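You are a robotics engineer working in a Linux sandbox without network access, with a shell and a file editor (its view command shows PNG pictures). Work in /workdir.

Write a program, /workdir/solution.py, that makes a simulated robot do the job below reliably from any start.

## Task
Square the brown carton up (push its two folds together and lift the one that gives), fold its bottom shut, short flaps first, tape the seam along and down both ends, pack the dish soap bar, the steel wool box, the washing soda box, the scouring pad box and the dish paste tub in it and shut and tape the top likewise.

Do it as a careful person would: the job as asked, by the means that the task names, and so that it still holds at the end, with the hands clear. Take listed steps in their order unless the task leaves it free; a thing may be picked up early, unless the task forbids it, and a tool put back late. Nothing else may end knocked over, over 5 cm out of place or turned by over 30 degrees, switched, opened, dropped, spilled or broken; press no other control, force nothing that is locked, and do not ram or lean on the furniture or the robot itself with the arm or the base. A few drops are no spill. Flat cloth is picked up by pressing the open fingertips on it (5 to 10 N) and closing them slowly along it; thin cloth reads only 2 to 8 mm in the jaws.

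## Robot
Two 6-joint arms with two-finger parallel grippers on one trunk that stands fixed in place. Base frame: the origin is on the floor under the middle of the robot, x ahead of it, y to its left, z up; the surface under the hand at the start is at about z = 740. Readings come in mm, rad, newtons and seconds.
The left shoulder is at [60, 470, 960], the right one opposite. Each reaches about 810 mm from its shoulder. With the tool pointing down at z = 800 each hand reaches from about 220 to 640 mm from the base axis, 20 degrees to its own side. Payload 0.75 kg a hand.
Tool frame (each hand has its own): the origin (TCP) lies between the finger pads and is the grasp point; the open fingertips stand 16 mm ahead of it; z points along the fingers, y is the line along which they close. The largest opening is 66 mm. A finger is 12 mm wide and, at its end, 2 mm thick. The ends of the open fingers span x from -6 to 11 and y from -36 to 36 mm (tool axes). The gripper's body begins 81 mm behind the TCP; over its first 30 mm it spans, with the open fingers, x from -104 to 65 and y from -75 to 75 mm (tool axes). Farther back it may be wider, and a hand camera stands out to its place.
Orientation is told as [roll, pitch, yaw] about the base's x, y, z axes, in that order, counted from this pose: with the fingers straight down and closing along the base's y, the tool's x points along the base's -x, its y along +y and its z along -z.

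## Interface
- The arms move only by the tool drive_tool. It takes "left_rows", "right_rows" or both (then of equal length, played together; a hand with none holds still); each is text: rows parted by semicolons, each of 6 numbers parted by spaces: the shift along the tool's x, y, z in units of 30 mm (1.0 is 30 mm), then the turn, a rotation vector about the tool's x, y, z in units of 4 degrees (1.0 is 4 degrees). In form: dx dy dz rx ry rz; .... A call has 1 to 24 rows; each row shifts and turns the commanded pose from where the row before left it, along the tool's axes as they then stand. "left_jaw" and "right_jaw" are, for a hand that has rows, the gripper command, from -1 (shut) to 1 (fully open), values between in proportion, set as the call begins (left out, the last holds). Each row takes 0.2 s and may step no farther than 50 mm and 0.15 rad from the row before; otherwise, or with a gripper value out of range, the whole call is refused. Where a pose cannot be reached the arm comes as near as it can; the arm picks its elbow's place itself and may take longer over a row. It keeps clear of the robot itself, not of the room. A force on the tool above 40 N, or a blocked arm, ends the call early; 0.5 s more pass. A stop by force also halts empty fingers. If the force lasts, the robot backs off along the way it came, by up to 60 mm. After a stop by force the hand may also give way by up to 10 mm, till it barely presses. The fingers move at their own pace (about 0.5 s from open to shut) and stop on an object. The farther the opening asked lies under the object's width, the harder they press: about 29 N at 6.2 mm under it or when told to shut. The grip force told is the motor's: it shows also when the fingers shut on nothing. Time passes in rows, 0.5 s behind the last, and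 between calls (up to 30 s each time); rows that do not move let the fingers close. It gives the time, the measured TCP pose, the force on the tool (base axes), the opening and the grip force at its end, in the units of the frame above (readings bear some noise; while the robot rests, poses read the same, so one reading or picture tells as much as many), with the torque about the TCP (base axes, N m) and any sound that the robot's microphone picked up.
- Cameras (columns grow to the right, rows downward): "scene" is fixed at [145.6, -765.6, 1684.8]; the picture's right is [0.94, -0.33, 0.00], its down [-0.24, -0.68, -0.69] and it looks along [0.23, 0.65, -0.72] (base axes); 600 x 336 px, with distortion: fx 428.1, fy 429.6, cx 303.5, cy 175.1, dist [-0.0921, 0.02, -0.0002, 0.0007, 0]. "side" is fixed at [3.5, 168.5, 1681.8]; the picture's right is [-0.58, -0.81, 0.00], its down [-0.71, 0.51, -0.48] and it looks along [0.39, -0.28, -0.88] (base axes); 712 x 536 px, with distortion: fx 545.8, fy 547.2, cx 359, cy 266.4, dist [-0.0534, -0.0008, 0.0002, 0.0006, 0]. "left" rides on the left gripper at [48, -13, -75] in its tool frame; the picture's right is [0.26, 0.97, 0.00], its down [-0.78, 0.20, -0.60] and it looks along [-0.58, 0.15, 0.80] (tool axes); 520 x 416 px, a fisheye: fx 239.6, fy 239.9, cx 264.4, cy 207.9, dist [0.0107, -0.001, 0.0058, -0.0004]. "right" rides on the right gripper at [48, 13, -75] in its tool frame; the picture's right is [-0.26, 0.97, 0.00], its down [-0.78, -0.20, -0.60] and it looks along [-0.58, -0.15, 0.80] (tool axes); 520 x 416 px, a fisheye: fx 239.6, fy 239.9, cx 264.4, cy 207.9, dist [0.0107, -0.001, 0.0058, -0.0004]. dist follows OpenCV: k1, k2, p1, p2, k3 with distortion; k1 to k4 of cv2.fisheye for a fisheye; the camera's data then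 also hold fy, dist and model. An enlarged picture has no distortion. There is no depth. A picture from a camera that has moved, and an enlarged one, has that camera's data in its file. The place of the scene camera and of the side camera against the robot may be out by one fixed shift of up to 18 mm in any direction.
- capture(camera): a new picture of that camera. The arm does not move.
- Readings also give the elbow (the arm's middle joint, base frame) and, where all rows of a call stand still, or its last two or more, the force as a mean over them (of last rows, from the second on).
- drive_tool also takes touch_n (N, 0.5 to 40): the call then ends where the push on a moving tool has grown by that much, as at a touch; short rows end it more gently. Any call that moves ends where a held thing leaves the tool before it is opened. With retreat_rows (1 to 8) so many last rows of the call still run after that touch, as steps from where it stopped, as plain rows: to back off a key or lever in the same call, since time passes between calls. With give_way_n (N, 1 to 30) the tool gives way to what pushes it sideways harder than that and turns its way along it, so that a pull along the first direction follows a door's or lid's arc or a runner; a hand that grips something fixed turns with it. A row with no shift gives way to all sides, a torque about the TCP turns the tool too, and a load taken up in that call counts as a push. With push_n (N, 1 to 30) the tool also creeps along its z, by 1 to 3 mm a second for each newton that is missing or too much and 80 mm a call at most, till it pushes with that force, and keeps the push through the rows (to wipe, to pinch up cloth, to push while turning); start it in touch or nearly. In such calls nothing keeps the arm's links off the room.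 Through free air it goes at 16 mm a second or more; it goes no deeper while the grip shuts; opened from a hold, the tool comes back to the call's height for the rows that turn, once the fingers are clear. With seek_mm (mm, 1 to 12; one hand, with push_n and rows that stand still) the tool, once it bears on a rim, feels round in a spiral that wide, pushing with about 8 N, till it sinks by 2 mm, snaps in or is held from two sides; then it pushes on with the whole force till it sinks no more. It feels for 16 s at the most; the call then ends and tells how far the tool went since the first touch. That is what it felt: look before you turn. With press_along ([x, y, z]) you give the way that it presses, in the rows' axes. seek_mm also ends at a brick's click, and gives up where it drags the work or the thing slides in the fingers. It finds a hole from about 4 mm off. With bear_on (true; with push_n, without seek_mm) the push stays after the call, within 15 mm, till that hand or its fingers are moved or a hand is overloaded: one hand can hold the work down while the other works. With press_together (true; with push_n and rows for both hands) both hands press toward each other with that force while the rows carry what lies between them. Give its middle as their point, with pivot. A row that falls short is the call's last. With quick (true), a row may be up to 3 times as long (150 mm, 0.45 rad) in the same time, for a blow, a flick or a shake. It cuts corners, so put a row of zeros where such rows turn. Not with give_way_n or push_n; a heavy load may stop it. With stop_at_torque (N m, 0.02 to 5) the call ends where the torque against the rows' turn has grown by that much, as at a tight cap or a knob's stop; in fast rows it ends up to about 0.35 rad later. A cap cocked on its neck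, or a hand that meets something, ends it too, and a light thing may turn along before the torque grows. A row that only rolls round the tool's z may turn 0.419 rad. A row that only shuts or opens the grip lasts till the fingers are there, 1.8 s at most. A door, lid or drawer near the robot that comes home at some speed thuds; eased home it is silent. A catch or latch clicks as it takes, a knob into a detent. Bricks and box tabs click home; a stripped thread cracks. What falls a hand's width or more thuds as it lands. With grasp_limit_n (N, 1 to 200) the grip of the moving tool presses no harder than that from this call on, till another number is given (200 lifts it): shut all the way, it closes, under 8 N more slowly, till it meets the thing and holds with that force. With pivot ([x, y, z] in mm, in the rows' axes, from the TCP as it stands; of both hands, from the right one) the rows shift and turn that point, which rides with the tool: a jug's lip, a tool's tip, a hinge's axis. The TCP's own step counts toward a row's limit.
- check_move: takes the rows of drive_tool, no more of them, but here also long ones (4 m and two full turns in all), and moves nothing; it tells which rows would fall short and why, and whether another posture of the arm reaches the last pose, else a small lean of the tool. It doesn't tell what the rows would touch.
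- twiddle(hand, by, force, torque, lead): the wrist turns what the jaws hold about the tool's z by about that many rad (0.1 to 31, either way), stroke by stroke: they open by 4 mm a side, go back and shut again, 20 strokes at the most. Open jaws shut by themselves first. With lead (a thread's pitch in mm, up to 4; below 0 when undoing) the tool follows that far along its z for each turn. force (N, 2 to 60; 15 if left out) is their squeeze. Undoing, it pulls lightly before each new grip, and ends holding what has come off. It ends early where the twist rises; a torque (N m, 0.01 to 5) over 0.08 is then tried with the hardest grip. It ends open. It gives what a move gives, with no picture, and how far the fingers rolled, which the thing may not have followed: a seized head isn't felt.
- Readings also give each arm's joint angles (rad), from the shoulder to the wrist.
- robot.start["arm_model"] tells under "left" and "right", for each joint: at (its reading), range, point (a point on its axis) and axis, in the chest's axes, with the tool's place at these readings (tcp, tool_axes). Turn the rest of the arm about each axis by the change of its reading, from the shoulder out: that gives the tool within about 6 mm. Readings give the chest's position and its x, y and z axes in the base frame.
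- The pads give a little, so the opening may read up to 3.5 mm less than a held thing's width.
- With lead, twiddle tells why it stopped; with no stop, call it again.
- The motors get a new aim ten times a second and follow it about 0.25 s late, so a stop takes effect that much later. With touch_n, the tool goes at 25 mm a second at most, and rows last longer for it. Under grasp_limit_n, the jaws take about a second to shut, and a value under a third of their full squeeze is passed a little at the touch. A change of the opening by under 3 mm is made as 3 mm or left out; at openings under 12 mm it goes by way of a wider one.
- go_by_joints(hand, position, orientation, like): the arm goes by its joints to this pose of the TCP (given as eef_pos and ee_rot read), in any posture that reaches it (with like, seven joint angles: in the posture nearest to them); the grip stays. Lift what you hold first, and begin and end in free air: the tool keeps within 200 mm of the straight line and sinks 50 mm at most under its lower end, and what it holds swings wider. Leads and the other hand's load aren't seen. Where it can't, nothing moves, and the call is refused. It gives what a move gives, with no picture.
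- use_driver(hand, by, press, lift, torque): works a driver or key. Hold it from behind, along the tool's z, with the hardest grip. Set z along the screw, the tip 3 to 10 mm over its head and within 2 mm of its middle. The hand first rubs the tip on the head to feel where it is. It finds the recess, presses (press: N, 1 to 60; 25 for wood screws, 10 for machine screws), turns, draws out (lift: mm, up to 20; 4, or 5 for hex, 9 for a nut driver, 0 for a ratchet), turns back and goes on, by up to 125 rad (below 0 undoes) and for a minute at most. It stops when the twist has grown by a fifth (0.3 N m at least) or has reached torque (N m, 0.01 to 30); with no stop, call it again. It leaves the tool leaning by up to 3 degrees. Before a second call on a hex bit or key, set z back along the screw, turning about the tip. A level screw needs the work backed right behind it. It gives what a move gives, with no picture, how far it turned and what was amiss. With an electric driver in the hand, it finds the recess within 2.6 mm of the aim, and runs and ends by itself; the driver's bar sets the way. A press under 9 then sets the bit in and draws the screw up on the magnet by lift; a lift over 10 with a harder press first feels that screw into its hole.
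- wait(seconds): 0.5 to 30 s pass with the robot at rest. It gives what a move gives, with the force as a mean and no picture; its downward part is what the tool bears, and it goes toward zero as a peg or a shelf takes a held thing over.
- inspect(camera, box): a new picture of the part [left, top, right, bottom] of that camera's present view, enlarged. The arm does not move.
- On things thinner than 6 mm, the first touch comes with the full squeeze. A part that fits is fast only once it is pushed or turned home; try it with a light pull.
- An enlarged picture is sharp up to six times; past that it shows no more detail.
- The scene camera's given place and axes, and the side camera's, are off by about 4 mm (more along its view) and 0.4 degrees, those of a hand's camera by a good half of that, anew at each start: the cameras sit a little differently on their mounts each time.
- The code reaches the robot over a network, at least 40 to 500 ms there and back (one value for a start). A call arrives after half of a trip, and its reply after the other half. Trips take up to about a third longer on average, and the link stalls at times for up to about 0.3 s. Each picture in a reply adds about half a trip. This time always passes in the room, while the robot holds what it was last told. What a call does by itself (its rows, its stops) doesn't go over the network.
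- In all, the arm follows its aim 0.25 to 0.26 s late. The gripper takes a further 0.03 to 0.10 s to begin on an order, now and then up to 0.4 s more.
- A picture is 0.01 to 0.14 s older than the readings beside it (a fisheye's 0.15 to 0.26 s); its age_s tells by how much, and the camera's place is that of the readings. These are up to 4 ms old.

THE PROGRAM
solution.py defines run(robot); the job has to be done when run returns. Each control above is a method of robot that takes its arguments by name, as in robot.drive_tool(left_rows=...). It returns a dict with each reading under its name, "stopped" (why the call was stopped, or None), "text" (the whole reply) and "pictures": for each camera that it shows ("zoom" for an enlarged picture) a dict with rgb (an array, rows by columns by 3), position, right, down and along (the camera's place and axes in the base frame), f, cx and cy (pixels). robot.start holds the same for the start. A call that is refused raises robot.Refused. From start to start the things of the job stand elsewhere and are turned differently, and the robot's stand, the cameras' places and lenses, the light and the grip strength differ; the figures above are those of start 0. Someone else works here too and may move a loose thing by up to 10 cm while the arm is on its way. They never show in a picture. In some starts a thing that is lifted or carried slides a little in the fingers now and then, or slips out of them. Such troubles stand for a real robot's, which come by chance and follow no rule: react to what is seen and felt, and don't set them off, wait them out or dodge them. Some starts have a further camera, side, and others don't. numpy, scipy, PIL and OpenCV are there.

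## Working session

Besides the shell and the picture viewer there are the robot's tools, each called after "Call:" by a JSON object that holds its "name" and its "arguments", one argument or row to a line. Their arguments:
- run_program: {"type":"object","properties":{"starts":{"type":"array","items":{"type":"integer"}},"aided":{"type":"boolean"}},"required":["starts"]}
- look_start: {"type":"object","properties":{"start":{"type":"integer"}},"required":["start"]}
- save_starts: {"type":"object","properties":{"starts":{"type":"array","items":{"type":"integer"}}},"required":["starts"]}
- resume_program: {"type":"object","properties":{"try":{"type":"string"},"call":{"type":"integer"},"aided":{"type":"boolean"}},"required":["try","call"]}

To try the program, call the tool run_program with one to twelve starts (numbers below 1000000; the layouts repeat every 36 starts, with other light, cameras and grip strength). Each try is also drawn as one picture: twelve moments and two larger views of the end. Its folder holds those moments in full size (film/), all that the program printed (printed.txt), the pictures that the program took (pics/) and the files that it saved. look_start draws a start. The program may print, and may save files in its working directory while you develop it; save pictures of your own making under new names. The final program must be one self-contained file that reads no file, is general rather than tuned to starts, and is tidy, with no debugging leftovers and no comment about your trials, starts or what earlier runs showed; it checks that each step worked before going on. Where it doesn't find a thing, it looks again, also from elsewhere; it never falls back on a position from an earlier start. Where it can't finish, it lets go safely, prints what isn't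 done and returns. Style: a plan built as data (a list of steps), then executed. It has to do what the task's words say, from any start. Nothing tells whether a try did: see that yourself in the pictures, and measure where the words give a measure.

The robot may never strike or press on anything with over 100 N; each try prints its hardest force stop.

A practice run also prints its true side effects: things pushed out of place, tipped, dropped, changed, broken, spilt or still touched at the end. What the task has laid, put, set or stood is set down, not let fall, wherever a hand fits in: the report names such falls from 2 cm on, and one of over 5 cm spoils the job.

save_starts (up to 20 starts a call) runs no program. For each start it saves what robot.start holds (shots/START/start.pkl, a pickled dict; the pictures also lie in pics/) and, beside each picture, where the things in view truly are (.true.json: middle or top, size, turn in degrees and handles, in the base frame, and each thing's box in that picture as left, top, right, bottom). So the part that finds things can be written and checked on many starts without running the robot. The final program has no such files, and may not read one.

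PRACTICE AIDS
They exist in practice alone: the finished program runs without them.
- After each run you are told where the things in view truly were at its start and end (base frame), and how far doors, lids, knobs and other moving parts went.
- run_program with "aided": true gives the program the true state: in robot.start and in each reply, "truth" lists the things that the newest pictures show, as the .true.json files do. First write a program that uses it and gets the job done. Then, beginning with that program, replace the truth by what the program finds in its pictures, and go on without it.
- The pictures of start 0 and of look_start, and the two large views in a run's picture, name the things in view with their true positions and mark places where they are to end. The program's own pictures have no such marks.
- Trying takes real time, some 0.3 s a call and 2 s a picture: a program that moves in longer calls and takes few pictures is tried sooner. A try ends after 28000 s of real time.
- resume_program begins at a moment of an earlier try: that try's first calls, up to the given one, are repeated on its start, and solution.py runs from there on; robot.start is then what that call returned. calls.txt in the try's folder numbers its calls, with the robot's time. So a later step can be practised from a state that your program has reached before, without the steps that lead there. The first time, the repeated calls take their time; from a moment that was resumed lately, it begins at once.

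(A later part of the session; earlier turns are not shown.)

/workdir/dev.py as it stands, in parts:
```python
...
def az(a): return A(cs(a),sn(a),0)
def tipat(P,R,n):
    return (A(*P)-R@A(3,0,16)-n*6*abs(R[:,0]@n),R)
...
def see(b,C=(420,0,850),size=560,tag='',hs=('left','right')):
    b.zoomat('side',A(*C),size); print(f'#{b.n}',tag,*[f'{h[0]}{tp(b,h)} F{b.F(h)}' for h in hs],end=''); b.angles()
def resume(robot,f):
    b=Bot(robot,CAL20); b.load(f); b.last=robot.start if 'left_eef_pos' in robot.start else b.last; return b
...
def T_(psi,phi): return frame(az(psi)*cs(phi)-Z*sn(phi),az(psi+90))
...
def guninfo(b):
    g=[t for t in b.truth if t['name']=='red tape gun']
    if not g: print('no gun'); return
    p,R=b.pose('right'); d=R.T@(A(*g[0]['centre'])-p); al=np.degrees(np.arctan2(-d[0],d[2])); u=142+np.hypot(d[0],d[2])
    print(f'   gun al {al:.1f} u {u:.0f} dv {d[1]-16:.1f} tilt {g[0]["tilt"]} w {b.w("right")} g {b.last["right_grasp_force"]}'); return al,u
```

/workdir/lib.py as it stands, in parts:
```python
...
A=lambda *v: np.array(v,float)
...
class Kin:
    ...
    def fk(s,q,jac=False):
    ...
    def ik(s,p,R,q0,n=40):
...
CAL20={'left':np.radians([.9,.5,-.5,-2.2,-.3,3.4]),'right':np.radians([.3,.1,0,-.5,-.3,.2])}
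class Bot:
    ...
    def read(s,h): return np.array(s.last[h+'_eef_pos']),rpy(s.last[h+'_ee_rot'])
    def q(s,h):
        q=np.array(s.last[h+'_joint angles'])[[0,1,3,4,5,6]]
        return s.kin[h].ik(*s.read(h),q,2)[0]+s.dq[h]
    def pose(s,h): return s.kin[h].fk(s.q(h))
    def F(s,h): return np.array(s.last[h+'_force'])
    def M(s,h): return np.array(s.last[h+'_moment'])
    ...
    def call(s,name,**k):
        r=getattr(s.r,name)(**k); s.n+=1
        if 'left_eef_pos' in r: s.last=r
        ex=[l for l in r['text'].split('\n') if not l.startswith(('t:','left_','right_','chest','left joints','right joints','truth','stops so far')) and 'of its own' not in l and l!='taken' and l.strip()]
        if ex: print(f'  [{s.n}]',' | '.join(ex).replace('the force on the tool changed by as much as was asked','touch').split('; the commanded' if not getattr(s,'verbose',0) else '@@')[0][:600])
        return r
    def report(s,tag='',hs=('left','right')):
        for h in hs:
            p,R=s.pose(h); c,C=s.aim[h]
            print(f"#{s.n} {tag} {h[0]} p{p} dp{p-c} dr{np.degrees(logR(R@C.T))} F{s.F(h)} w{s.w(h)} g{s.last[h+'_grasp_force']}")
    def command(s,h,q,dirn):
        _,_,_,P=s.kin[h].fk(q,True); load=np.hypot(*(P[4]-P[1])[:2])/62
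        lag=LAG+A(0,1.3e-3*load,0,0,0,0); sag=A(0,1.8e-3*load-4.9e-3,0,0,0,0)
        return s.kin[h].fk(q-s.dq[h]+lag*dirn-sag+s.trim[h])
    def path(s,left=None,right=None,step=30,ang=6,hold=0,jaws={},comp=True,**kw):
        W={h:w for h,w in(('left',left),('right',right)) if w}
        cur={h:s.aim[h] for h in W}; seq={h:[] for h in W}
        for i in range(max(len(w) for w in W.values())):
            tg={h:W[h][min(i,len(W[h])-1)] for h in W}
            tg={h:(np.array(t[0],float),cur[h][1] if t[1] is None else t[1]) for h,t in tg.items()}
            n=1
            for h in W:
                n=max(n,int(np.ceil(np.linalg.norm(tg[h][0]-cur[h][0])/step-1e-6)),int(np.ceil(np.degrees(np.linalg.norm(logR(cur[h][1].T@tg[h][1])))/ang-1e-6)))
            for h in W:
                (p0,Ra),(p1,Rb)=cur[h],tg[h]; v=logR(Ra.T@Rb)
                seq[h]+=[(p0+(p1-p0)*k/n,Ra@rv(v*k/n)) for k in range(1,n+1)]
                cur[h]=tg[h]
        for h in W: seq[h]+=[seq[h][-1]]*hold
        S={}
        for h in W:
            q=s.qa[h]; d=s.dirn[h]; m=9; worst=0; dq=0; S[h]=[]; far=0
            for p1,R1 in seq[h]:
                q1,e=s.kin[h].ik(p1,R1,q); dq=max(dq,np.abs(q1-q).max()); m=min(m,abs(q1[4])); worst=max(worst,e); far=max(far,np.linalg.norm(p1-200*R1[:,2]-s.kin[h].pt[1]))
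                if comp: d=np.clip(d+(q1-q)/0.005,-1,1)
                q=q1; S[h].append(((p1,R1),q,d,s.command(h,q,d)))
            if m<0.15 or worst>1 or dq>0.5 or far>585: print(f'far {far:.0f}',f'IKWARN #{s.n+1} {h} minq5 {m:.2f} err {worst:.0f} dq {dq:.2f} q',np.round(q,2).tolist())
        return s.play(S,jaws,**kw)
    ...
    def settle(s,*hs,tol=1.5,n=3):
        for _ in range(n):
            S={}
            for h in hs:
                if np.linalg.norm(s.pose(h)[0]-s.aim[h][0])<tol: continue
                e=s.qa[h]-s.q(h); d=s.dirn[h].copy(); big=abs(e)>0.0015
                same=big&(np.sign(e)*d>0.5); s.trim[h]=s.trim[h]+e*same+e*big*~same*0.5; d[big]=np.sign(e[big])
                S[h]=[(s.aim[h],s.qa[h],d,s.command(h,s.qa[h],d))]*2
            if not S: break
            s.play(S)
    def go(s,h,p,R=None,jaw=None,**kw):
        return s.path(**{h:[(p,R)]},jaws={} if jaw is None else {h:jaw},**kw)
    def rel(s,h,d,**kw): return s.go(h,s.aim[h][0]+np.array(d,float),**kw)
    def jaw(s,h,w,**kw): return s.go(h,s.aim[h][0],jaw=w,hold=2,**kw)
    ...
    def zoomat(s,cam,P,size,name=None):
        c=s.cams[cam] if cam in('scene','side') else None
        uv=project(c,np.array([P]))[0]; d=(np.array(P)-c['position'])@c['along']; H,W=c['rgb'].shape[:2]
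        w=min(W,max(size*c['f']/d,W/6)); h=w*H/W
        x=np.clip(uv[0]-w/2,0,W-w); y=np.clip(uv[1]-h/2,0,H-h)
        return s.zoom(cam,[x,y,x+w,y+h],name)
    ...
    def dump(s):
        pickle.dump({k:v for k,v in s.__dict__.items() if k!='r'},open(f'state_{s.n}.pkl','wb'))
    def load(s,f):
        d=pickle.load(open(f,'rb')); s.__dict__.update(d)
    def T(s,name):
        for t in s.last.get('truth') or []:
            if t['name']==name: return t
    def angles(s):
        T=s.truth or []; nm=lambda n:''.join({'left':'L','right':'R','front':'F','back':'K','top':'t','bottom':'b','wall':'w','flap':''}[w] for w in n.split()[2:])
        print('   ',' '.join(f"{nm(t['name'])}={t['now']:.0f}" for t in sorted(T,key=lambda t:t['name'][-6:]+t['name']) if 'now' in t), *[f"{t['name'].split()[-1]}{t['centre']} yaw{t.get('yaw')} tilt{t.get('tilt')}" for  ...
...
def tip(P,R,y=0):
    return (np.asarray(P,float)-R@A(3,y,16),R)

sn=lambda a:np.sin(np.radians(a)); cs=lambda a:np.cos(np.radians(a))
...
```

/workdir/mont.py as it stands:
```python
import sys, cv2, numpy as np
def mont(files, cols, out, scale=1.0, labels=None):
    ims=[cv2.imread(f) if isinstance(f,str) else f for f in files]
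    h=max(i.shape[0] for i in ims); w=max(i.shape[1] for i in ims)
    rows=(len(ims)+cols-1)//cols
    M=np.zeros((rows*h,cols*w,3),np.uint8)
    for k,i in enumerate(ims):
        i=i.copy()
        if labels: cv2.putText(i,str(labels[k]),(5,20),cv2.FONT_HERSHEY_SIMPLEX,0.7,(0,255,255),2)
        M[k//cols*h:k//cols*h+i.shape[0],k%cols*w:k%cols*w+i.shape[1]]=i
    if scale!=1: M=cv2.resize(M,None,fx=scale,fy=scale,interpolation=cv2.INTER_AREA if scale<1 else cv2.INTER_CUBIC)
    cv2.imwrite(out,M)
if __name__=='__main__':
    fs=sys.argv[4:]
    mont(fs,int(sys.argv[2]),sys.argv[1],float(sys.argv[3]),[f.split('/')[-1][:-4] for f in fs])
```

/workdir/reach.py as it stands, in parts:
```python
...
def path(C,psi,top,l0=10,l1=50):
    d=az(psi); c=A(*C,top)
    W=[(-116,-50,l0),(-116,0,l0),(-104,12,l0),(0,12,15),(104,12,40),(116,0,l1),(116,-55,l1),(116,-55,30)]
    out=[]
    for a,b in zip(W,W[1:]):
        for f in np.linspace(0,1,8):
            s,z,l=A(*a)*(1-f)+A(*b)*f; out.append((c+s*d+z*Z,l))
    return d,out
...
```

```bash
cd /workdir; python3 mont.py v/m.png 2 1.0 runs/038_start20/{131,143}_zside.png runs/038_start20/144_scene.png runs/038_start20/145_zscene.png && echo ok; python3 - <<'E'
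import pickle,numpy as np
for n in(131,133,137,143):
    c,l=pickle.load(open(f'/workdir/runs/038_start20/{n}_zside.pkl','rb')); print(l['left_joint angles'],l['left_eef_pos'],l['left_moment'])
print(l['text'][:1500])
E
```

```text
ok
[0.503, 0.805, 0.0, 0.923, 1.016, 1.353, -1.667] [488.6, 45.7, 970.3] [-0.07, 0.03, -0.05]
[0.536, 0.778, 0.0, 0.976, 1.019, 1.304, -1.665] [476.2, 31.7, 968.6] [0.09, 0.06, -0.17]
[0.543, 0.757, 0.0, 1.011, 1.019, 1.267, -1.665] [475.0, 30.1, 968.3] [0.16, 0.04, -0.2]
[0.562, 0.745, 0.0, 1.07, 1.031, 1.196, -1.693] [470.7, 22.3, 957.4] [0.12, 0.05, -0.17]
t: 457.3
left_eef_pos: [470.7, 22.3, 957.4]
left_ee_rot: [0.105, -0.984, -1.967]
left_force: [14.8, 2.8, 2.5]
left_moment: [0.12, 0.05, -0.17]
left_grip_width: 0.0
left_grasp_force: 23.6
left_joint angles: [0.562, 0.745, 0.0, 1.07, 1.031, 1.196, -1.693]
left_elbow: [269.1, 337.9, 1140.0]
right_eef_pos: [382.5, -72.9, 948.1]
right_ee_rot: [0.0, -0.604, 0.782]
right_force: [-10.0, -11.9, 3.7]
right_moment: [-0.28, 0.22, -0.05]
right_grip_width: 0.0
right_grasp_force: 24.2
right_joint angles: [0.918, 0.232, 0.0, 1.772, -0.148, 0.543, 0.241]
right_elbow: [136.9, -368.9, 1237.8]
left joints allow a turn about the tool's z of: [1.222, -4.712]
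right joints allow a turn about the tool's z of: [2.793, -3.316]
chest position: [-0.3, 0.1, 960.1]
chest axes: [[1.0, 0.0, 0.0001], [0.0, 1.0, 0.0], [-0.0001, 0.0, 1.0]]
```

View /workdir/v/m.png

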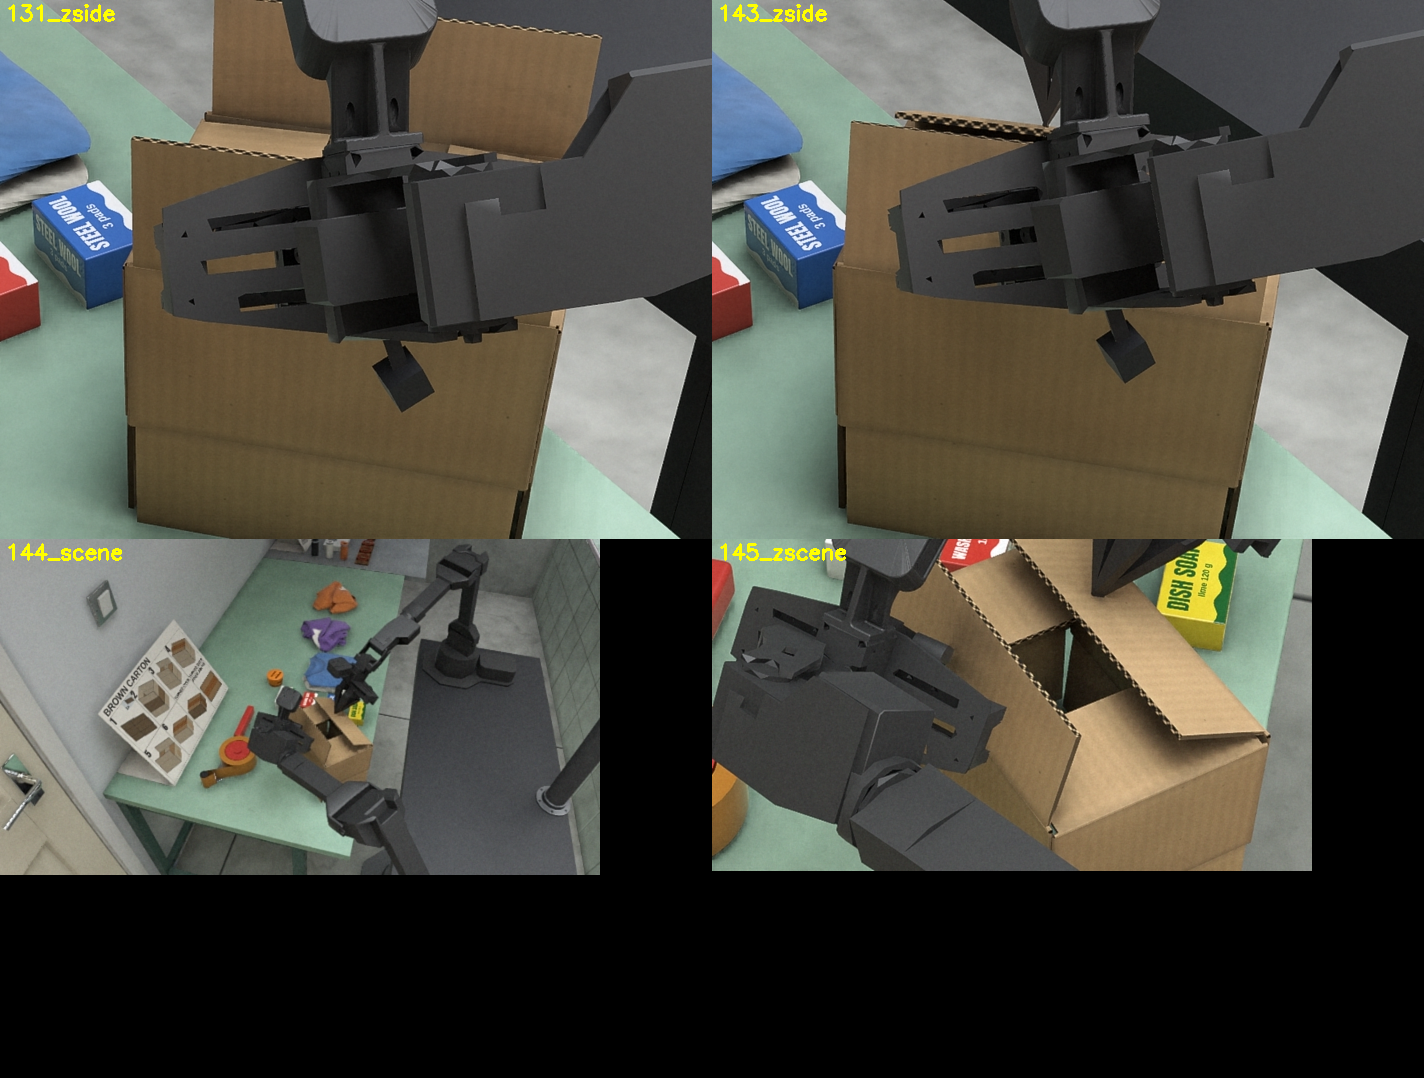

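```bash
cd /workdir; cat > kp.py <<'E'
from lib import *
import glob
np.set_printoptions(precision=2,suppress=True,linewidth=170)
D=[];T=[]
for f in sorted(glob.glob('runs/0[123]*/state_*.pkl')):
    d=pickle.load(open(f,'rb'))
    if 'qa' not in d: continue
    b=Bot.__new__(Bot); b.__dict__.update(d)
    for h in('left','right'):
        k=b.kin[h]; q=b.q(h)-b.dq[h]; qc,_=k.ik(*b.cmd[h],q); _,_,J,_=k.fk(q,True); J=J.copy(); J[:3]/=1000
        tau=J.T@np.r_[b.F(h),b.M(h)]; D.append((qc-q)*1000); T.append(-tau)
        print(f[5:8],f[-7:-4],h[0],D[-1].round(0),T[-1])
D=np.array(D);T=np.array(T)
for j in range(6):
    a=np.polyfit(D[:,j]/1000,T[:,j],1); print(j,a,np.std(T[:,j]-np.polyval(a,D[:,j]/1000)))
E
python3 kp.py
```

```text
010 _21 l [50. 27. -2. -5. -2. 26.] [-0.06 -0.24 -0.1  -0.03 -0.01 -0.03]
010 _21 r [  6. -28.  58.  29.  10. -31.] [ 0.47 -0.44  1.05 -0.25  1.01 -0.04]
011 _16 l [ 0. -7.  1. -6.  4. -3.] [-0.24 -0.02  1.   -0.15  0.76  0.01]
011 _16 r [ -3. -31.  14.  14.  -7.  -8.] [-0.01  1.61  1.89 -0.41  0.88 -0.01]
011 _22 l [ 0. -6.  1. -6.  3. -3.] [-0.22 -0.68 -1.47 -0.05 -0.36  0.01]
011 _22 r [ -36.   71. -289.   40.   87.  -81.] [-0.95 -2.35 -2.94  0.62 -1.22  0.12]
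013 _39 l [ 1. -6.  4. -6.  0. -3.] [ 0.12 -0.   -0.24  0.11 -0.07  0.01]
013 _39 r [  -1. -241.  401.   22. -208. -108.] [-0.03 -1.56 -0.8   0.08 -0.02  0.03]
014 _29 l [  1.  35.   3. -13. -20.  -3.] [-0.6   7.39  0.39 -0.39 -2.52 -0.07]
014 _29 r [ -2. -49.   9.  12. -16.  -4.] [ 0.38 -2.94 -0.17  0.2   0.81  0.07]
015 _41 l [  2.  32.   9. -17. -19.   0.] [-0.38  7.39  1.58 -0.56 -1.75 -0.07]
015 _41 r [ -7.  12.  -6.  20.  -8. -12.] [-0.51 -0.55 -2.5   0.11 -1.46  0.1 ]
018 _13 l [ 33.  21. -19.   7. -11. -20.] [ 0.85  2.45  0.42  0.13 -0.14 -0.12]
018 _13 r [ 50.  41. -10.  38.  -0. -38.] [ 0.18 -0.59 -0.42  0.01 -0.   -0.03]
018 _21 l [ 31.  11. -17.   2. -13. -20.] [-0.04 -0.81  0.15 -0.13  0.57 -0.07]
018 _21 r [ 43.  24. -12.  29.   0. -29.] [ 0.94 -1.6   1.16 -0.02  1.12  0.01]
023 _15 l [ -5. -31.  13.  -5.   3.  -3.] [ 0.57 -0.97  1.63 -0.07  1.48 -0.04]
023 _15 r [ -3. -34.   6.   1.  -1.   0.] [-0.22 -1.64 -0.7   0.13  0.32 -0.03]
025 _12 l [25. 16. -9.  3. -4. 10.] [ 2.81  0.64 -3.02  1.04 -0.66 -0.01]
025 _12 r [  6.  40.   2.  -6.  -3. -18.] [-0.27  7.14  2.51 -0.93 -1.33 -0.08]
026 _24 l [ -3. -18.   2. -11.  -4.   8.] [ 0.39 -0.73  0.65 -0.16  0.85 -0.03]
026 _24 r [ 3.  8. -6. 11. -5. -6.] [-0.86  0.11 -2.04  0.14 -1.7  -0.  ]
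027 _24 l [ -0.  -5.  -1. -14.  -9.   7.] [ 0.08  0.2   0.33 -0.09  0.09  0.01]
027 _24 r [ -7.  47.  18. -21.   4. -28.] [-0.84 11.39  6.62 -2.39 -0.38 -0.37]
028 _31 l [ -8.  -4.  10.  -5.  -2. -11.] [-0.21  2.15  2.47 -0.5   1.1  -0.11]
028 _31 r [ -2. -14.  -1.   4.  -1.  -8.] [ 0.2  -0.62  0.37 -0.08  0.53 -0.04]
029 _45 l [-10. -21.  16.  -7.   0. -20.] [ 0.79 -2.08  0.27 -0.52  1.57 -0.04]
029 _45 r [ -3. -29.  14.  -2.   6.  -4.] [ 0.98 -1.96  0.41 -0.56  1.6  -0.03]
031 _52 l [  2. -26.  21.  -6. -18.  -2.] [ 1.32  2.49  3.55 -0.29  1.98 -0.09]
031 _52 r [ -2. -38.  24.   6. -17.  -3.] [1.54 1.35 2.71 0.   1.97 0.05]
031 _56 l [  2.  -9.  34.  -4. -14.  -3.] [-0.08  0.55  0.36 -0.12  0.09 -0.03]
031 _56 r [-2.  3.  1.  9.  3.  3.] [-0.43  0.72  0.03 -0.15 -0.6  -0.05]
032 _85 l [ -1. -13.  -1.   1.  -1.  -4.] [ 0.62 -0.45  0.62  0.11  0.66  0.02]
032 _85 r [ -6. -17.   1.  15.  -1. -17.] [-0.12 -0.38  0.99 -0.19  0.82 -0.03]
033 112 l [ 1. -0.  6.  4. -5. -0.] [0.5  0.46 0.49 0.02 0.29 0.  ]
033 112 r [ 0.  1.  2. -4. -6.  6.] [ 0.61  1.03  0.26  0.12 -0.06 -0.  ]
033 114 l [ 36. -14.   5.  34.  -4.   1.] [ 5.89 -0.16 -0.17  1.97  0.18 -0.01]
033 114 r [ -1. -33.  -5.  10. -18.  -0.] [ 0.82 -1.66 -1.14  0.31 -0.4  -0.01]
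034 114 l [ 1. -9.  0.  0. -2. -5.] [-0.02 -0.87  0.03  0.02  0.38  0.02]
034 114 r [ -4. -18.   6.  13.  -1. -13.] [-0.22 -0.29  0.57 -0.14  0.51 -0.03]
035 141 l [ 28.  42.  17.  -7. -19.  -1.] [ 3.9   9.53  5.29 -0.6  -0.05 -0.01]
035 141 r [  1.  39.  14.  22.  -4. -16.] [ 0.45  9.18  5.   -0.04  0.75  0.02]
035 143 l [  1. -30.  -7.  -3.  -0.  -5.] [-0.17 -1.47 -0.1   0.13  0.88  0.03]
035 143 r [ -8. -30.   9.  20.   2. -15.] [-0.17 -0.69  2.18 -0.17  1.68 -0.03]
036 159 l [12.  5. -9. -9. -5. 14.] [ 0.31 -0.57  0.44  0.17  0.64  0.03]
036 159 r [  0. -29.  -0.  -1.  -9.   9.] [ 0.2  -2.24  0.05  0.17  0.39  0.1 ]
037 151 l [ 5. -1.  8.  3. -8. -5.] [-0.07  0.33 -0.27  0.04 -0.45 -0.05]
037 151 r [ -0. -32.   1.   6. -11.   6.] [ 0.6  -2.42  0.57  0.18  0.92  0.09]
038 131 l [  3. -34.   9.  -1. -10.   0.] [ 1.95 -0.49  2.12 -0.43  2.83  0.02]
038 131 r [-12. -27.   1.  35.  -9. -30.] [-0.08 -1.27  0.07 -0.01  0.24  0.01]
0 [31.76  0.28] 1.0429894659180583
1 [33.43  0.94] 2.8913766544945387
2 [3.9  0.62] 1.807116199533446
3 [18.16 -0.16] 0.46834298756672255
4 [-0.03  0.29] 1.0193945578714576
5 [-0.01 -0.02] 0.07192713127145302
```

```bash
cd /workdir
cat > solution.py <<'E'
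import sys; sys.path.insert(0,'/workdir')
from dev import *
def run(robot):
    b=Bot(robot,CAL20); rng=np.random.default_rng(0); D=[]
    for h,P,R in(('left',A(295,120,740),T_(-50,80)),('left',A(295,60,740),T_(-100,50)),('right',A(292,-150,740),T_(90,55))):
        b.path(**{h:[tip(P+120*Z,R),tip(P+20*Z,R)]},jaws={h:0},comp=False)
        for k in range(14):
            d=A(*rng.uniform(-14,14,2),-rng.uniform(18,42)) if k else A(0,0,-25)
            b.path(**{h:[tip(P+d,R)]},step=8,hold=3,comp=False)
            kin=b.kin[h]; q=b.q(h)-b.dq[h]; qc,_=kin.ik(*b.cmd[h],q); J=kin.fk(q,True)[2].copy(); J[:3]/=1000
            t1=-J.T@np.r_[b.F(h),b.M(h)]; F1=b.F(h); b.call('wait',seconds=2); t2=-J.T@np.r_[b.F(h),b.M(h)]
            D.append((qc-q,t1,t2,qc-(b.q(h)-b.dq[h]),F1,b.F(h)))
        b.path(**{h:[tip(P+150*Z,R),tip(P+A(0,200 if h=='left' else -200,250),R)]})
    pickle.dump(D,open('kp.pkl','wb'))
E
```

```text
(no output)
```

Call:
{"name": "run_program", "arguments": {
  "starts": [20]
}}

```text
start 20: the program ran to its end; ended at 200 s after 90 calls; force stops 31, the hardest at 61 N; side effects: none; picture: runs/039_start20/film.png
truly, at the start (base frame, mm): brown carton middle [441.0, 70.0, 742.0], turned -90.0 degrees; dish soap bar middle [344.0, -255.0, 755.0], turned -88.0 degrees; brown carton inside top [396.0, 70.0, 813.0], turned -90.0 degrees; steel wool box middle [425.0, -255.0, 760.0], turned -92.0 degrees; washing soda box middle [506.0, -255.0, 758.0], turned -89.0 degrees; scouring pad box middle [587.0, -255.0, 759.0], turned -91.0 degrees; dish paste tub middle [650.0, -343.0, 759.0], turned -104.0 degrees; brown carton left wall middle [441.0, 100.0, 748.0], turned to 2.0 degrees (shut 90.0, open 0.0); brown carton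 left bottom flap middle [359.0, 100.0, 748.0], turned to 0.0 degrees (shut 90.0, open 0.0); folded blue t-shirt middle [461.0, -424.0, 770.0], turned -89.0 degrees; brown carton front bottom flap middle [355.0, 70.0, 742.0], turned to 0.0 degrees (shut 90.0, open 0.0); folded cream t-shirt middle [467.0, -419.0, 750.0], turned -91.0 degrees; brown carton left top flap middle [523.0, 100.0, 748.0], turned to 0.0 degrees (shut 90.0, open 0.0); brown carton front top flap middle [527.0, 70.0, 742.0], turned to 0.0 degrees (shut 90.0, open 0.0); brown carton back wall middle [441.0, -70.0, 751.0], turned to 178.0 degrees (shut 90.0, open 0.0); brown carton back bottom flap middle [355.0, -70.0, 751.0], turned to 0.0 degrees (shut 90.0, open 0.0)
truly, at the end (base frame, mm): brown carton middle [442.0, 72.0, 742.0], turned -89.0 degrees; dish soap bar middle [344.0, -255.0, 755.0], turned -88.0 degrees; brown carton inside top [397.0, 71.0, 813.0], turned -89.0 degrees; steel wool box middle [425.0, -255.0, 760.0], turned -92.0 degrees; washing soda box middle [506.0, -255.0, 758.0], turned -89.0 degrees; scouring pad box middle [587.0, -255.0, 759.0], turned -91.0 degrees; dish paste tub middle [650.0, -343.0, 759.0], turned -104.0 degrees; folded blue t-shirt middle [461.0, -424.0, 770.0], turned -89.0 degrees; brown carton left bottom flap middle [359.0, 101.0, 748.0], turned to 0.0 degrees (shut 90.0, open 0.0); folded cream t-shirt middle [467.0, -419.0, 750.0], turned -91.0 degrees; brown carton front bottom flap middle [355.0, 71.0, 742.0], turned to 0.0 degrees (shut 90.0, open 0.0); brown carton left wall middle [441.0, 102.0, 748.0], turned to 2.0 degrees (shut 90.0, open 0.0); brown carton right bottom flap middle [361.0, -99.0, 744.0], turned to -0.0 degrees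 (shut 90.0, open 0.0); brown carton left top flap middle [524.0, 103.0, 748.0], turned to 0.0 degrees (shut 90.0, open 0.0); brown carton back bottom flap middle [357.0, -69.0, 750.0], turned to 0.1 degrees (shut 90.0, open 0.0); brown carton right wall middle [443.0, -98.0, 744.0], turned to 2.0 degrees (shut 90.0, open 0.0)
truly, parts that move: brown carton left wall turns from 90 (shut) to 0 (open) degrees: 2 at the start, 2 to 2 on the way, 2 at the end; brown carton left bottom flap turns from 90 (shut) to 0 (open) degrees: 0 at the start, 0 to 0 on the way, 0 at the end; brown carton front bottom flap turns from 90 (shut) to 0 (open) degrees: 0 at the start, 0 to 0 on the way, 0 at the end; brown carton left top flap turns from 90 (shut) to 0 (open) degrees: 0 at the start, 0 to 0 on the way, 0 at the end; brown carton front top flap turns from 90 (shut) to 0 (open) degrees: 0 at the start, 0 to 0 on the way, 0 at the end; brown carton back wall turns from 90 (shut) to 0 (open) degrees: 178 at the start, 178 to 178 on the way, 178 at the end; brown carton back bottom flap turns from 90 (shut) to 0 (open) degrees: 0 at the start, 0 to 0.1 on the way, 0.1 at the end; brown carton right bottom flap turns from 90 (shut) to 0 (open) degrees: -0 at the start, -0 to -0 on the way, -0 at the end
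 759.1] dp[0. 0. 0.] dr[0. 0. 0.] F[0.3 1.9 4.7] w5.1 g0.5
  [54] stopped in row 5 (left hand): the force on the tool passed its limit at 42 N (the readings are from after the stop)
#54 stop l p[304.   59.9 759. ] dp[0. 0. 0.] dr[0. 0. 0.] F[-1.1  3.8  6.6] w7.5 g1.5
  [58] stopped in row 3 (left hand): the force on the tool passed its limit at 58 N (the readings are from after the stop)
#58 stop l p[304.6  60.1 759.1] dp[0. 0. 0.] dr[0. 0. 0.] F[1.6 0.3 1.8] w7.2 g0.1
  [62] stopped in row 6 (right hand): the force on the tool passed its limit at 40 N (the readings are from after the stop)
#62 stop r p[ 297.9 -156.3  757. ] dp[0. 0. 0.] dr[0. 0. 0.] F[1.7 0.2 2.9] w0.0 g0.0
  [64] stopped in row 4 (right hand): the force on the tool passed its limit at 47 N (the readings are from after the stop)
#64 stop r p[ 300.4 -155.2  756.8] dp[0. 0. 0.] dr[0. 0. 0.] F[-0.3 -2.6  5. ] w1.2 g0.1
  [66] stopped in row 4 (right hand): the force on the tool passed its limit at 52 N (the readings are from after the stop)
#66 stop r p[ 303.1 -153.2  756.9] dp[0. 0. 0.] dr[0. 0. 0.] F[-0.6 -0.5  5.2] w1.8 g1.5
  [68] stopped in row 5 (right hand): the force on the tool passed its limit at 47 N (the readings are from after the stop)
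#68 stop r p[ 304.1 -152.7  757. ] dp[0. 0. 0.] dr[0. 0. 0.] F[ 0.1 -0.5  0.2] w1.2 g0.1
  [70] stopped in row 6 (right hand): the force on the tool passed its limit at 49 N (the readings are from after the stop)
#70 stop r p[ 305.4 -153.8  756.9] dp[0. 0. 0.] dr[0. 0. 0.] F[ 0.7 -1.3  4.5] w2.7 g1.3
  [72] stopped in row 4 (right hand): the force on the tool passed its limit at 51 N (the readings are from after the stop)
#72 stop r p[ 308.1 -152.6  757.4] dp[0. 0. 0.] dr[0. 0. 0.] F[0.1 0.4 1. ] w4.2 g0.1
  [74] stopped in row 4 (right hand): the force on the tool passed its limit at 49 N (the readings are from after the stop)
#74 stop r p[ 310.6 -150.4  756.9] dp[0. 0. 0.] dr[0. 0. 0.] F[-0.3 -1.5  4.6] w4.5 g0.3
  [76] stopped in row 6 (right hand): the force on the tool passed its limit at 55 N (the readings are from after the stop)
#76 stop r p[ 308.8 -146.1  757. ] dp[0. 0. 0.] dr[0. 0. 0.] F[-1.  -0.7  4.8] w4.2 g0.1
  [79] stopped (right hand): the force on the tool passed its limit at 40 N (the readings are from after the stop)
  [88] stopped in row 5 (right hand): the force on the tool passed its limit at 44 N (the readings are from after the stop)
#88 stop r p[ 302.5 -139.6  757. ] dp[0. 0. 0.] dr[0. 0. 0.] F[ 0.1 -1.3  8.3] w7.5 g0.5
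```

```bash
cd /workdir; python3 - <<'E'
import pickle,numpy as np
np.set_printoptions(precision=2,suppress=True,linewidth=190)
D=pickle.load(open('runs/039_start20/kp.pkl','rb'))
for i,d in enumerate(D):
    if np.abs(d[0]).max()>1e-3 and d[4][2]>9: print(i,(d[0]*1000).round(0),d[1],d[2],d[4].round(0),d[5].round(0))
E
```

```text
4 [-22.  45.  -6. -13.  -7.  -3.] [-3.28  7.62 -2.77 -0.77 -3.07 -0.05] [-3.89  8.04 -2.76 -0.84 -3.19  0.  ] [-18.  12.  28.] [-20.  12.  29.]
7 [ 16.  44.   0.  14. -18.   4.] [ 2.59  7.02 -2.16  0.6  -2.68  0.04] [ 2.8   8.1  -1.52  0.61 -2.56  0.02] [-5. 18. 25.] [-4. 18. 28.]
18 [ 12.  66.  22. -46. -15.  17.] [ 2.74 15.23 10.25 -2.32 -2.33 -0.01] [ 3.   14.59 10.34 -2.31 -2.08  0.06] [ 8. -3. 29.] [ 9. -3. 27.]
22 [ 20.  46.  -5.  -8. -15.  13.] [ 2.64  9.1   0.24  0.07 -1.73 -0.01] [ 3.05  9.88  0.78 -0.03 -1.63  0.02] [-3. 17. 26.] [-2. 17. 27.]
24 [ -5.  45.  31. -24.  -5.  -4.] [ 0.17 10.37 11.01 -2.41 -1.51  0.05] [ 0.31 10.49 10.76 -2.33 -1.49  0.08] [ 10. -16.  14.] [ 10. -15.  15.]
26 [-14.  60.   8. -43.  -9.  11.] [-1.36  9.52  5.95 -1.47 -2.48 -0.16] [-2.03 10.48  6.49 -1.46 -2.78 -0.05] [-1. -5. 19.] [-2. -6. 21.]
36 [ -4.  58.  -1. -15. -11.   2.] [ 0.13 10.03 -0.33  0.07 -2.71 -0.13] [-0.02  1.43 -0.86  0.11 -0.35 -0.11] [-10. -13.  34.] [-3. -3.  6.]
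38 [-11.  93.   9. -18. -22.   1.] [-0.82  7.34  3.12 -0.45 -2.26 -0.03] [-1.03  7.15  2.87 -0.37 -2.32 -0.  ] [-2.  0. 19.] [-3.  0. 19.]
```

```bash
cd /workdir
python3 - <<'E'
s=open('lib.py').read()
s=s.replace("""    def command(s,h,q,dirn):
        _,_,_,P=s.kin[h].fk(q,True); load""","""    def command(s,h,q,dirn,Wr=np.zeros(6)):
        _,_,J,P=s.kin[h].fk(q,True); ff=J.T@(Wr*A(1e-3,1e-3,1e-3,1,1,1))/KP; load""")
s=s.replace("lag*dirn-sag+s.trim[h])","lag*dirn-sag+s.trim[h]+ff)")
s=s.replace("CAL20=","KP=A(150,200,350,55,150,20)\nCAL20=")
s=s.replace("cur={h:s.aim[h] for h in W}; seq={h:[] for h in W}","""cur={h:s.aim[h] for h in W}; seq={h:[] for h in W}
        if not hasattr(s,'wr'): s.wr={h:np.zeros(6) for h in('left','right')}
        wq={h:[] for h in W}; cw=dict(s.wr)""")
s=s.replace("""            tg={h:(np.array(t[0],float)""","""            tw={h:np.r_[tuple(t[2:])+(np.zeros(6),)][:6] for h,t in tg.items()}
            tg={h:(np.array(t[0],float)""")
s=s.replace("""            for h in W:
                (p0,Ra)""","""            for h in W: n=max(n,int(np.linalg.norm((tw[h]-cw[h])[:3])/4))
            for h in W:
                wq[h]+=[cw[h]+(tw[h]-cw[h])*k/n for k in range(1,n+1)]; cw[h]=tw[h]
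                (p0,Ra)""")
s=s.replace("for h in W: seq[h]+=[seq[h][-1]]*hold","for h in W: seq[h]+=[seq[h][-1]]*hold; wq[h]+=[wq[h][-1]]*hold\n        s.wr=cw")
s=s.replace("for p1,R1 in seq[h]:","for (p1,R1),Wr in zip(seq[h],wq[h]):").replace("s.command(h,q,d)))\n","s.command(h,q,d,Wr)))\n")
s=s.replace("s.command(h,s.qa[h],d))]*2","s.command(h,s.qa[h],d,getattr(s,'wr',{h:np.zeros(6)})[h]))]*2")
s=s.replace("return s.path(**{h:[(p,R)]},","return s.path(**{h:[(p,R,getattr(s,'wr',{h:np.zeros(6)})[h] if F is None else F)]},").replace("def go(s,h,p,R=None,jaw=None,**kw)","def go(s,h,p,R=None,jaw=None,F=None,**kw)")
open('lib.py','w').write(s)
E
cat > solution.py <<'E'
import sys; sys.path.insert(0,'/workdir')
from dev import *
def run(robot):
    b=resume(robot,'/workdir/runs/038_start20/state_131.pkl'); V=(400,0,900)
    c=A(396,-20,912); d=az(135); n=np.cross(Z,d); RL=T_(-110,35); RR=T_(45,55)
    def hand(s,th,r,off,f=0):
        R=RR if s>0 else RL; m=s*n*cs(th)+Z*sn(th); e=-s*n*sn(th)+Z*cs(th)
        return *tipat(c-25*d+s*71.75*n+r*e+(off+2)*m,R,-m),-f*m
    b.path(left=[hand(-1,0,-15,10),hand(-1,0,-15,0),hand(-1,0,-15,0,5)],right=[hand(1,0,52,10),hand(1,0,52,0),hand(1,0,52,0,5)],step=10); see(b,V,450)
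    b.path(left=[hand(-1,0,-15,0,5*cs(t)) for t in(15,30,45,60,75,90)],right=[hand(1,t,52,0,5) for t in(15,30,45,60,75,90)],step=10,hold=1); see(b,V,450)
    b.path(right=[hand(1,90,52,0,16)]); b.path(left=[hand(-1,0,-15,12),hand(-1,0,52,12),hand(-1,0,52,0)],step=15); see(b,V,450)
    b.path(left=[hand(-1,t,52,0,5) for t in(15,30,45,60,75,90)],step=10,hold=1); see(b,V,450)
    b.path(right=[hand(1,90,35,2,0),hand(1,90,35,0,16)],step=10)
    L=lambda s,t,z,f=0:(*tipat(c-s*d-t*n+(z+3.5)*Z,RL,-Z),-f*Z)
    b.path(left=[L(30,15,4),L(42,-10,4),L(42,-10,0,14)],step=8,hold=1); see(b,V,450)
    b.path(right=[hand(1,90,35,10),(A(330,-120,990),RR)],step=15); see(b,V,450)
    print([t for t in b.truth if 'inside' in t['name']])
    b.path(right=[(A(400,-250,1020),T_(60,50)),(A(620,-220,900),T_(60,45)),(A(677,-135,815),T_(60,45))],jaws={'right':66})
    b.go('right',[677,-135,779],step=10); R=T_(65,48)
    b.go('right',[590,-125,779],R,step=10); b.go('right',[612,-125,779],R,step=10); b.go('right',[620,-108,768],R,step=10); b.settle('right')
    b.jaw('right',0)
    def sg(): b.zoomat('side',b.pose('right')[0]-A(0,0,120),450); guninfo(b)
    G=A(0,0,5)
    b.path(right=[([615,-125,880],T_(62,48),G),([590,-170,1020],T_(50,45),G),([520,-240,1070],T_(45,38),G)],step=10,ang=3,hold=3); sg()
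    b.jaw('right',0,grasp_limit_n=14); b.rel('right',[0,0,0],hold=5)
    b.jaw('right',0,grasp_limit_n=200); sg(); b.report(); b.angles()
    b.dump()
E
```

```text
(no output)
```

Call:
{"name": "resume_program", "arguments": {
  "try": "038_start20",
  "call": 131,
  "aided": true
}}

```text
start 20: the program ran to its end; ended at 499 s after 28 calls; force stops 2, the hardest at 42 N; side effects: ct gun is still touched; picture: runs/040_start20/film.png
truly, at the start (base frame, mm): brown carton middle [441.0, 70.0, 742.0], turned -90.0 degrees; dish soap bar middle [344.0, -255.0, 755.0], turned -88.0 degrees; brown carton inside top [396.0, 70.0, 813.0], turned -90.0 degrees; steel wool box middle [425.0, -255.0, 760.0], turned -92.0 degrees; washing soda box middle [506.0, -255.0, 758.0], turned -89.0 degrees; scouring pad box middle [587.0, -255.0, 759.0], turned -91.0 degrees; dish paste tub middle [650.0, -343.0, 759.0], turned -104.0 degrees; brown carton left wall middle [441.0, 100.0, 748.0], turned to 2.0 degrees (shut 90.0, open 0.0); brown carton left bottom flap middle [359.0, 100.0, 748.0], turned to 0.0 degrees (shut 90.0, open 0.0); folded blue t-shirt middle [461.0, -424.0, 770.0], turned -89.0 degrees; brown carton front bottom flap middle [355.0, 70.0, 742.0], turned to 0.0 degrees (shut 90.0, open 0.0); folded cream t-shirt middle [467.0, -419.0, 750.0], turned -91.0 degrees; brown carton left top flap middle [523.0, 100.0, 748.0], turned to 0.0 degrees (shut 90.0, open 0.0); brown carton front top flap middle [527.0, 70.0, 742.0], turned to 0.0 degrees (shut 90.0, open 0.0); brown carton back wall middle [441.0, -70.0, 751.0], turned to 178.0 degrees (shut 90.0, open 0.0); brown carton back bottom flap middle [355.0, -70.0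, 751.0], turned to 0.0 degrees (shut 90.0, open 0.0)
truly, at the end (base frame, mm): brown carton middle [377.0, -79.0, 861.0], turned -50.0 degrees; dish soap bar middle [344.0, -255.0, 755.0], turned -88.0 degrees; brown carton inside top [432.0, -33.0, 906.0], turned -50.0 degrees; steel wool box middle [425.0, -256.0, 760.0], turned -92.0 degrees; washing soda box middle [506.0, -255.0, 758.0], turned -89.0 degrees; scouring pad box middle [587.0, -255.0, 759.0], turned -91.0 degrees; dish paste tub middle [650.0, -343.0, 759.0], turned -104.0 degrees; brown carton back bottom flap middle [491.0, 8.0, 948.0], turned to 1.2 degrees (shut 90.0, open 0.0); brown carton back wall middle [492.0, 8.0, 861.0], turned to 92.7 degrees (shut 90.0, open 0.0); brown carton left bottom flap middle [391.0, 15.0, 910.0], turned to 87.6 degrees (shut 90.0, open 0.0); brown carton right bottom flap middle [478.0, -85.0, 910.0], turned to 86.6 degrees (shut 90.0, open 0.0); red tape gun middle [512.0, -226.0, 971.0], turned -132.0 degrees; brown carton left wall middle [369.0, 43.0, 861.0], turned to 87.3 degrees (shut 90.0, open 0.0); brown carton front bottom flap middle [384.0, -73.0, 947.0], turned to 14.5 degrees (shut 90.0, open 0.0); brown carton right wall middle [500.0, -113.0, 861.0], turned to 87.3 degrees (shut 90.0, open 0.0); brown carton back top flap middle [491.0, 8.0, 775.0], turned to 1.4 degrees (shut 90.0, open 0.0)
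truly, parts that move: brown carton left wall turns from 90 (shut) to 0 (open) degrees: 2 at the start, 2 to 88.6 on the way, 87.3 at the end; brown carton left bottom flap turns from 90 (shut) to 0 (open) degrees: 0 at the start, 0 to 88.1 on the way, 87.6 at the end; brown carton front bottom flap turns from 90 (shut) to 0 (open) degrees: 0 at the start, -0.6 to 29 on the way, 14.5 at the end; brown carton left top flap turns from 90 (shut) to 0 (open) degrees: 0 at the start, 0 to 0.7 on the way, 0.7 at the end; brown carton front top flap turns from 90 (shut) to 0 (open) degrees: 0 at the start, 0 to 1.3 on the way, 1.3 at the end; brown carton back wall turns from 90 (shut) to 0 (open) degrees: 178 at the start, 91.4 to 178 on the way, 92.7 at the end; brown carton back bottom flap turns from 90 (shut) to 0 (open) degrees: 0 at the start, 0 to 5.3 on the way, 1.2 at the end; brown carton right bottom flap turns from 90 (shut) to 0 (open) degrees: 87.1 at the start, 86.6 to 87.1 on the way, 86.6 at the end
w=93 Kb=0 Fb=4 Lb=88 Rb=87 Kt=0 Rt=-0 Lw=87 Rw=87 carton[344.0, -78.0, 863.0] yaw-43.0 tilt91
#135  l[489.9  42.7 886.7] F[ 14.5   7.6 -10.1] r[403.7 -49.6 958.1] F[-15.5 -18.   30.2]    Kw=93 Kb=5 Fb=29 Lb=88 Rb=87 Kt=11 Ft=-0 Lw=87 Rw=87 carton[365.0, -56.0, 905.0] yaw-43.0 tilt115
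  [136] stopped in row 2 (right hand): the force on the tool passed its limit at 42 N (the readings are from after the stop)
#136 stop r p[398.8 -55.3 973.3] dp[0. 0. 0.] dr[0. 0. 0.] F[-0.7 -1.4  4.7] w0.6 g1.8
  [137] stopped in row 8 (left hand): the force on the tool passed its limit at 40 N (the readings are from after the stop)
#137 stop l p[504.4  61.  921. ] dp[0. 0. 0.] dr[0. 0. 0.] F[ 3.2  0.4 -0.2] w0.0 g23.7
#138  l[500.7  50.9 908.8] F[ 3.2  0.4 -0.2] r[402.5 -50.4 960. ] F[0.5 1.4 1.1]    Kw=93 Kb=2 Fb=15 Lb=88 Rb=87 Kt=1 Ft=-0 Lw=87 Rw=87 carton[377.0, -49.0, 898.0] yaw-42.0 tilt105
  [139] stopped in row 13 (left hand): the arm was blocked (hand on something outside)
#139 stop l p[506.4  61.7 957. ] dp[0. 0. 0.] dr[0. 0. 0.] F[ 4.2 -1.3 -0.1] w0.0 g23.5
#140  l[504.  51. 945.] F[ 4.2 -1.3 -0.1] r[398.5 -52.7 955.8] F[1.5 1.8 0. ]    Kw=93 Kb=2 Fb=14 Lb=88 Rb=87 Kt=1 Ft=1 Lw=87 Rw=87 carton[393.0, -50.0, 861.0] yaw-42.0 tilt90
  [142] stopped in row 18 (left hand): the arm was blocked (hand on something outside)
#142 stop l p[495.4  31.3 940.1] dp[0. 0. 0.] dr[0. 0. 0.] F[ 8.6 -3.4 -0.1] w0.0 g23.8
#143  l[493.3  20.3 928.3] F[ 8.6 -3.4 -0.1] r[375.6 -75.  884.9] F[-0.3  0.5  0.5]    Kw=93 Kb=1 Fb=14 Lb=88 Rb=87 Kt=1 Ft=1 Lw=87 Rw=87 carton[381.0, -63.0, 860.0] yaw-51.0 tilt82
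#145  l[492.5  20.7 927.6] F[ 6.4 -3.8 -0.5] r[ 335.6 -117.1  976.8] F[ 4.9  5.5 -0.5]    Kw=93 Kb=1 Fb=14 Lb=88 Rb=87 Kt=1 Lt=1 Lw=87 Rw=87 carton[377.0, -79.0, 861.0] yaw-50.0 tilt90
[{'name': 'brown carton inside', 'top': [432.0, -33.0, 906.0], 'size': [188.0, 128.0], 'yaw': -50.0}]
far 586 IKWARN #146 right minq5 0.58 err 0 dq 0.24 q [0.37, 1.13, 0.7, 0.69, 0.77, -1.05]
far 588 IKWARN #147 right minq5 0.73 err 0 dq 0.02 q [0.37, 1.2, 0.69, 0.72, 0.73, -1.1]
   gun al -17.6 u 242 dv -0.3 tilt 63 w 21.6 g 33.1
   gun al -48.3 u 241 dv 0.9 tilt 96 w 21.6 g 32.5
#159  l p[493.   31.  941.4] dp[-2.4 -0.3  1.4] dr[-0.   0.2 -0.2] F[ 0.9 -1.  -0.5] w0.0 g23.9
#159  r p[ 519.3 -242.4 1069.3] dp[-0.7 -2.4 -0.7] dr[-0.  -0.1  0.3] F[ 8.2  2.  -4.6] w21.6 g32.5
    Kw=93 Kb=1 Fb=14 Lb=88 Rb=87 Kt=1 Lw=87 Rw=87 carton[377.0, -79.0, 861.0] yaw-50.0 tilt90 gun[512.0, -226.0, 971.0] yaw-132.0 tilt96
```

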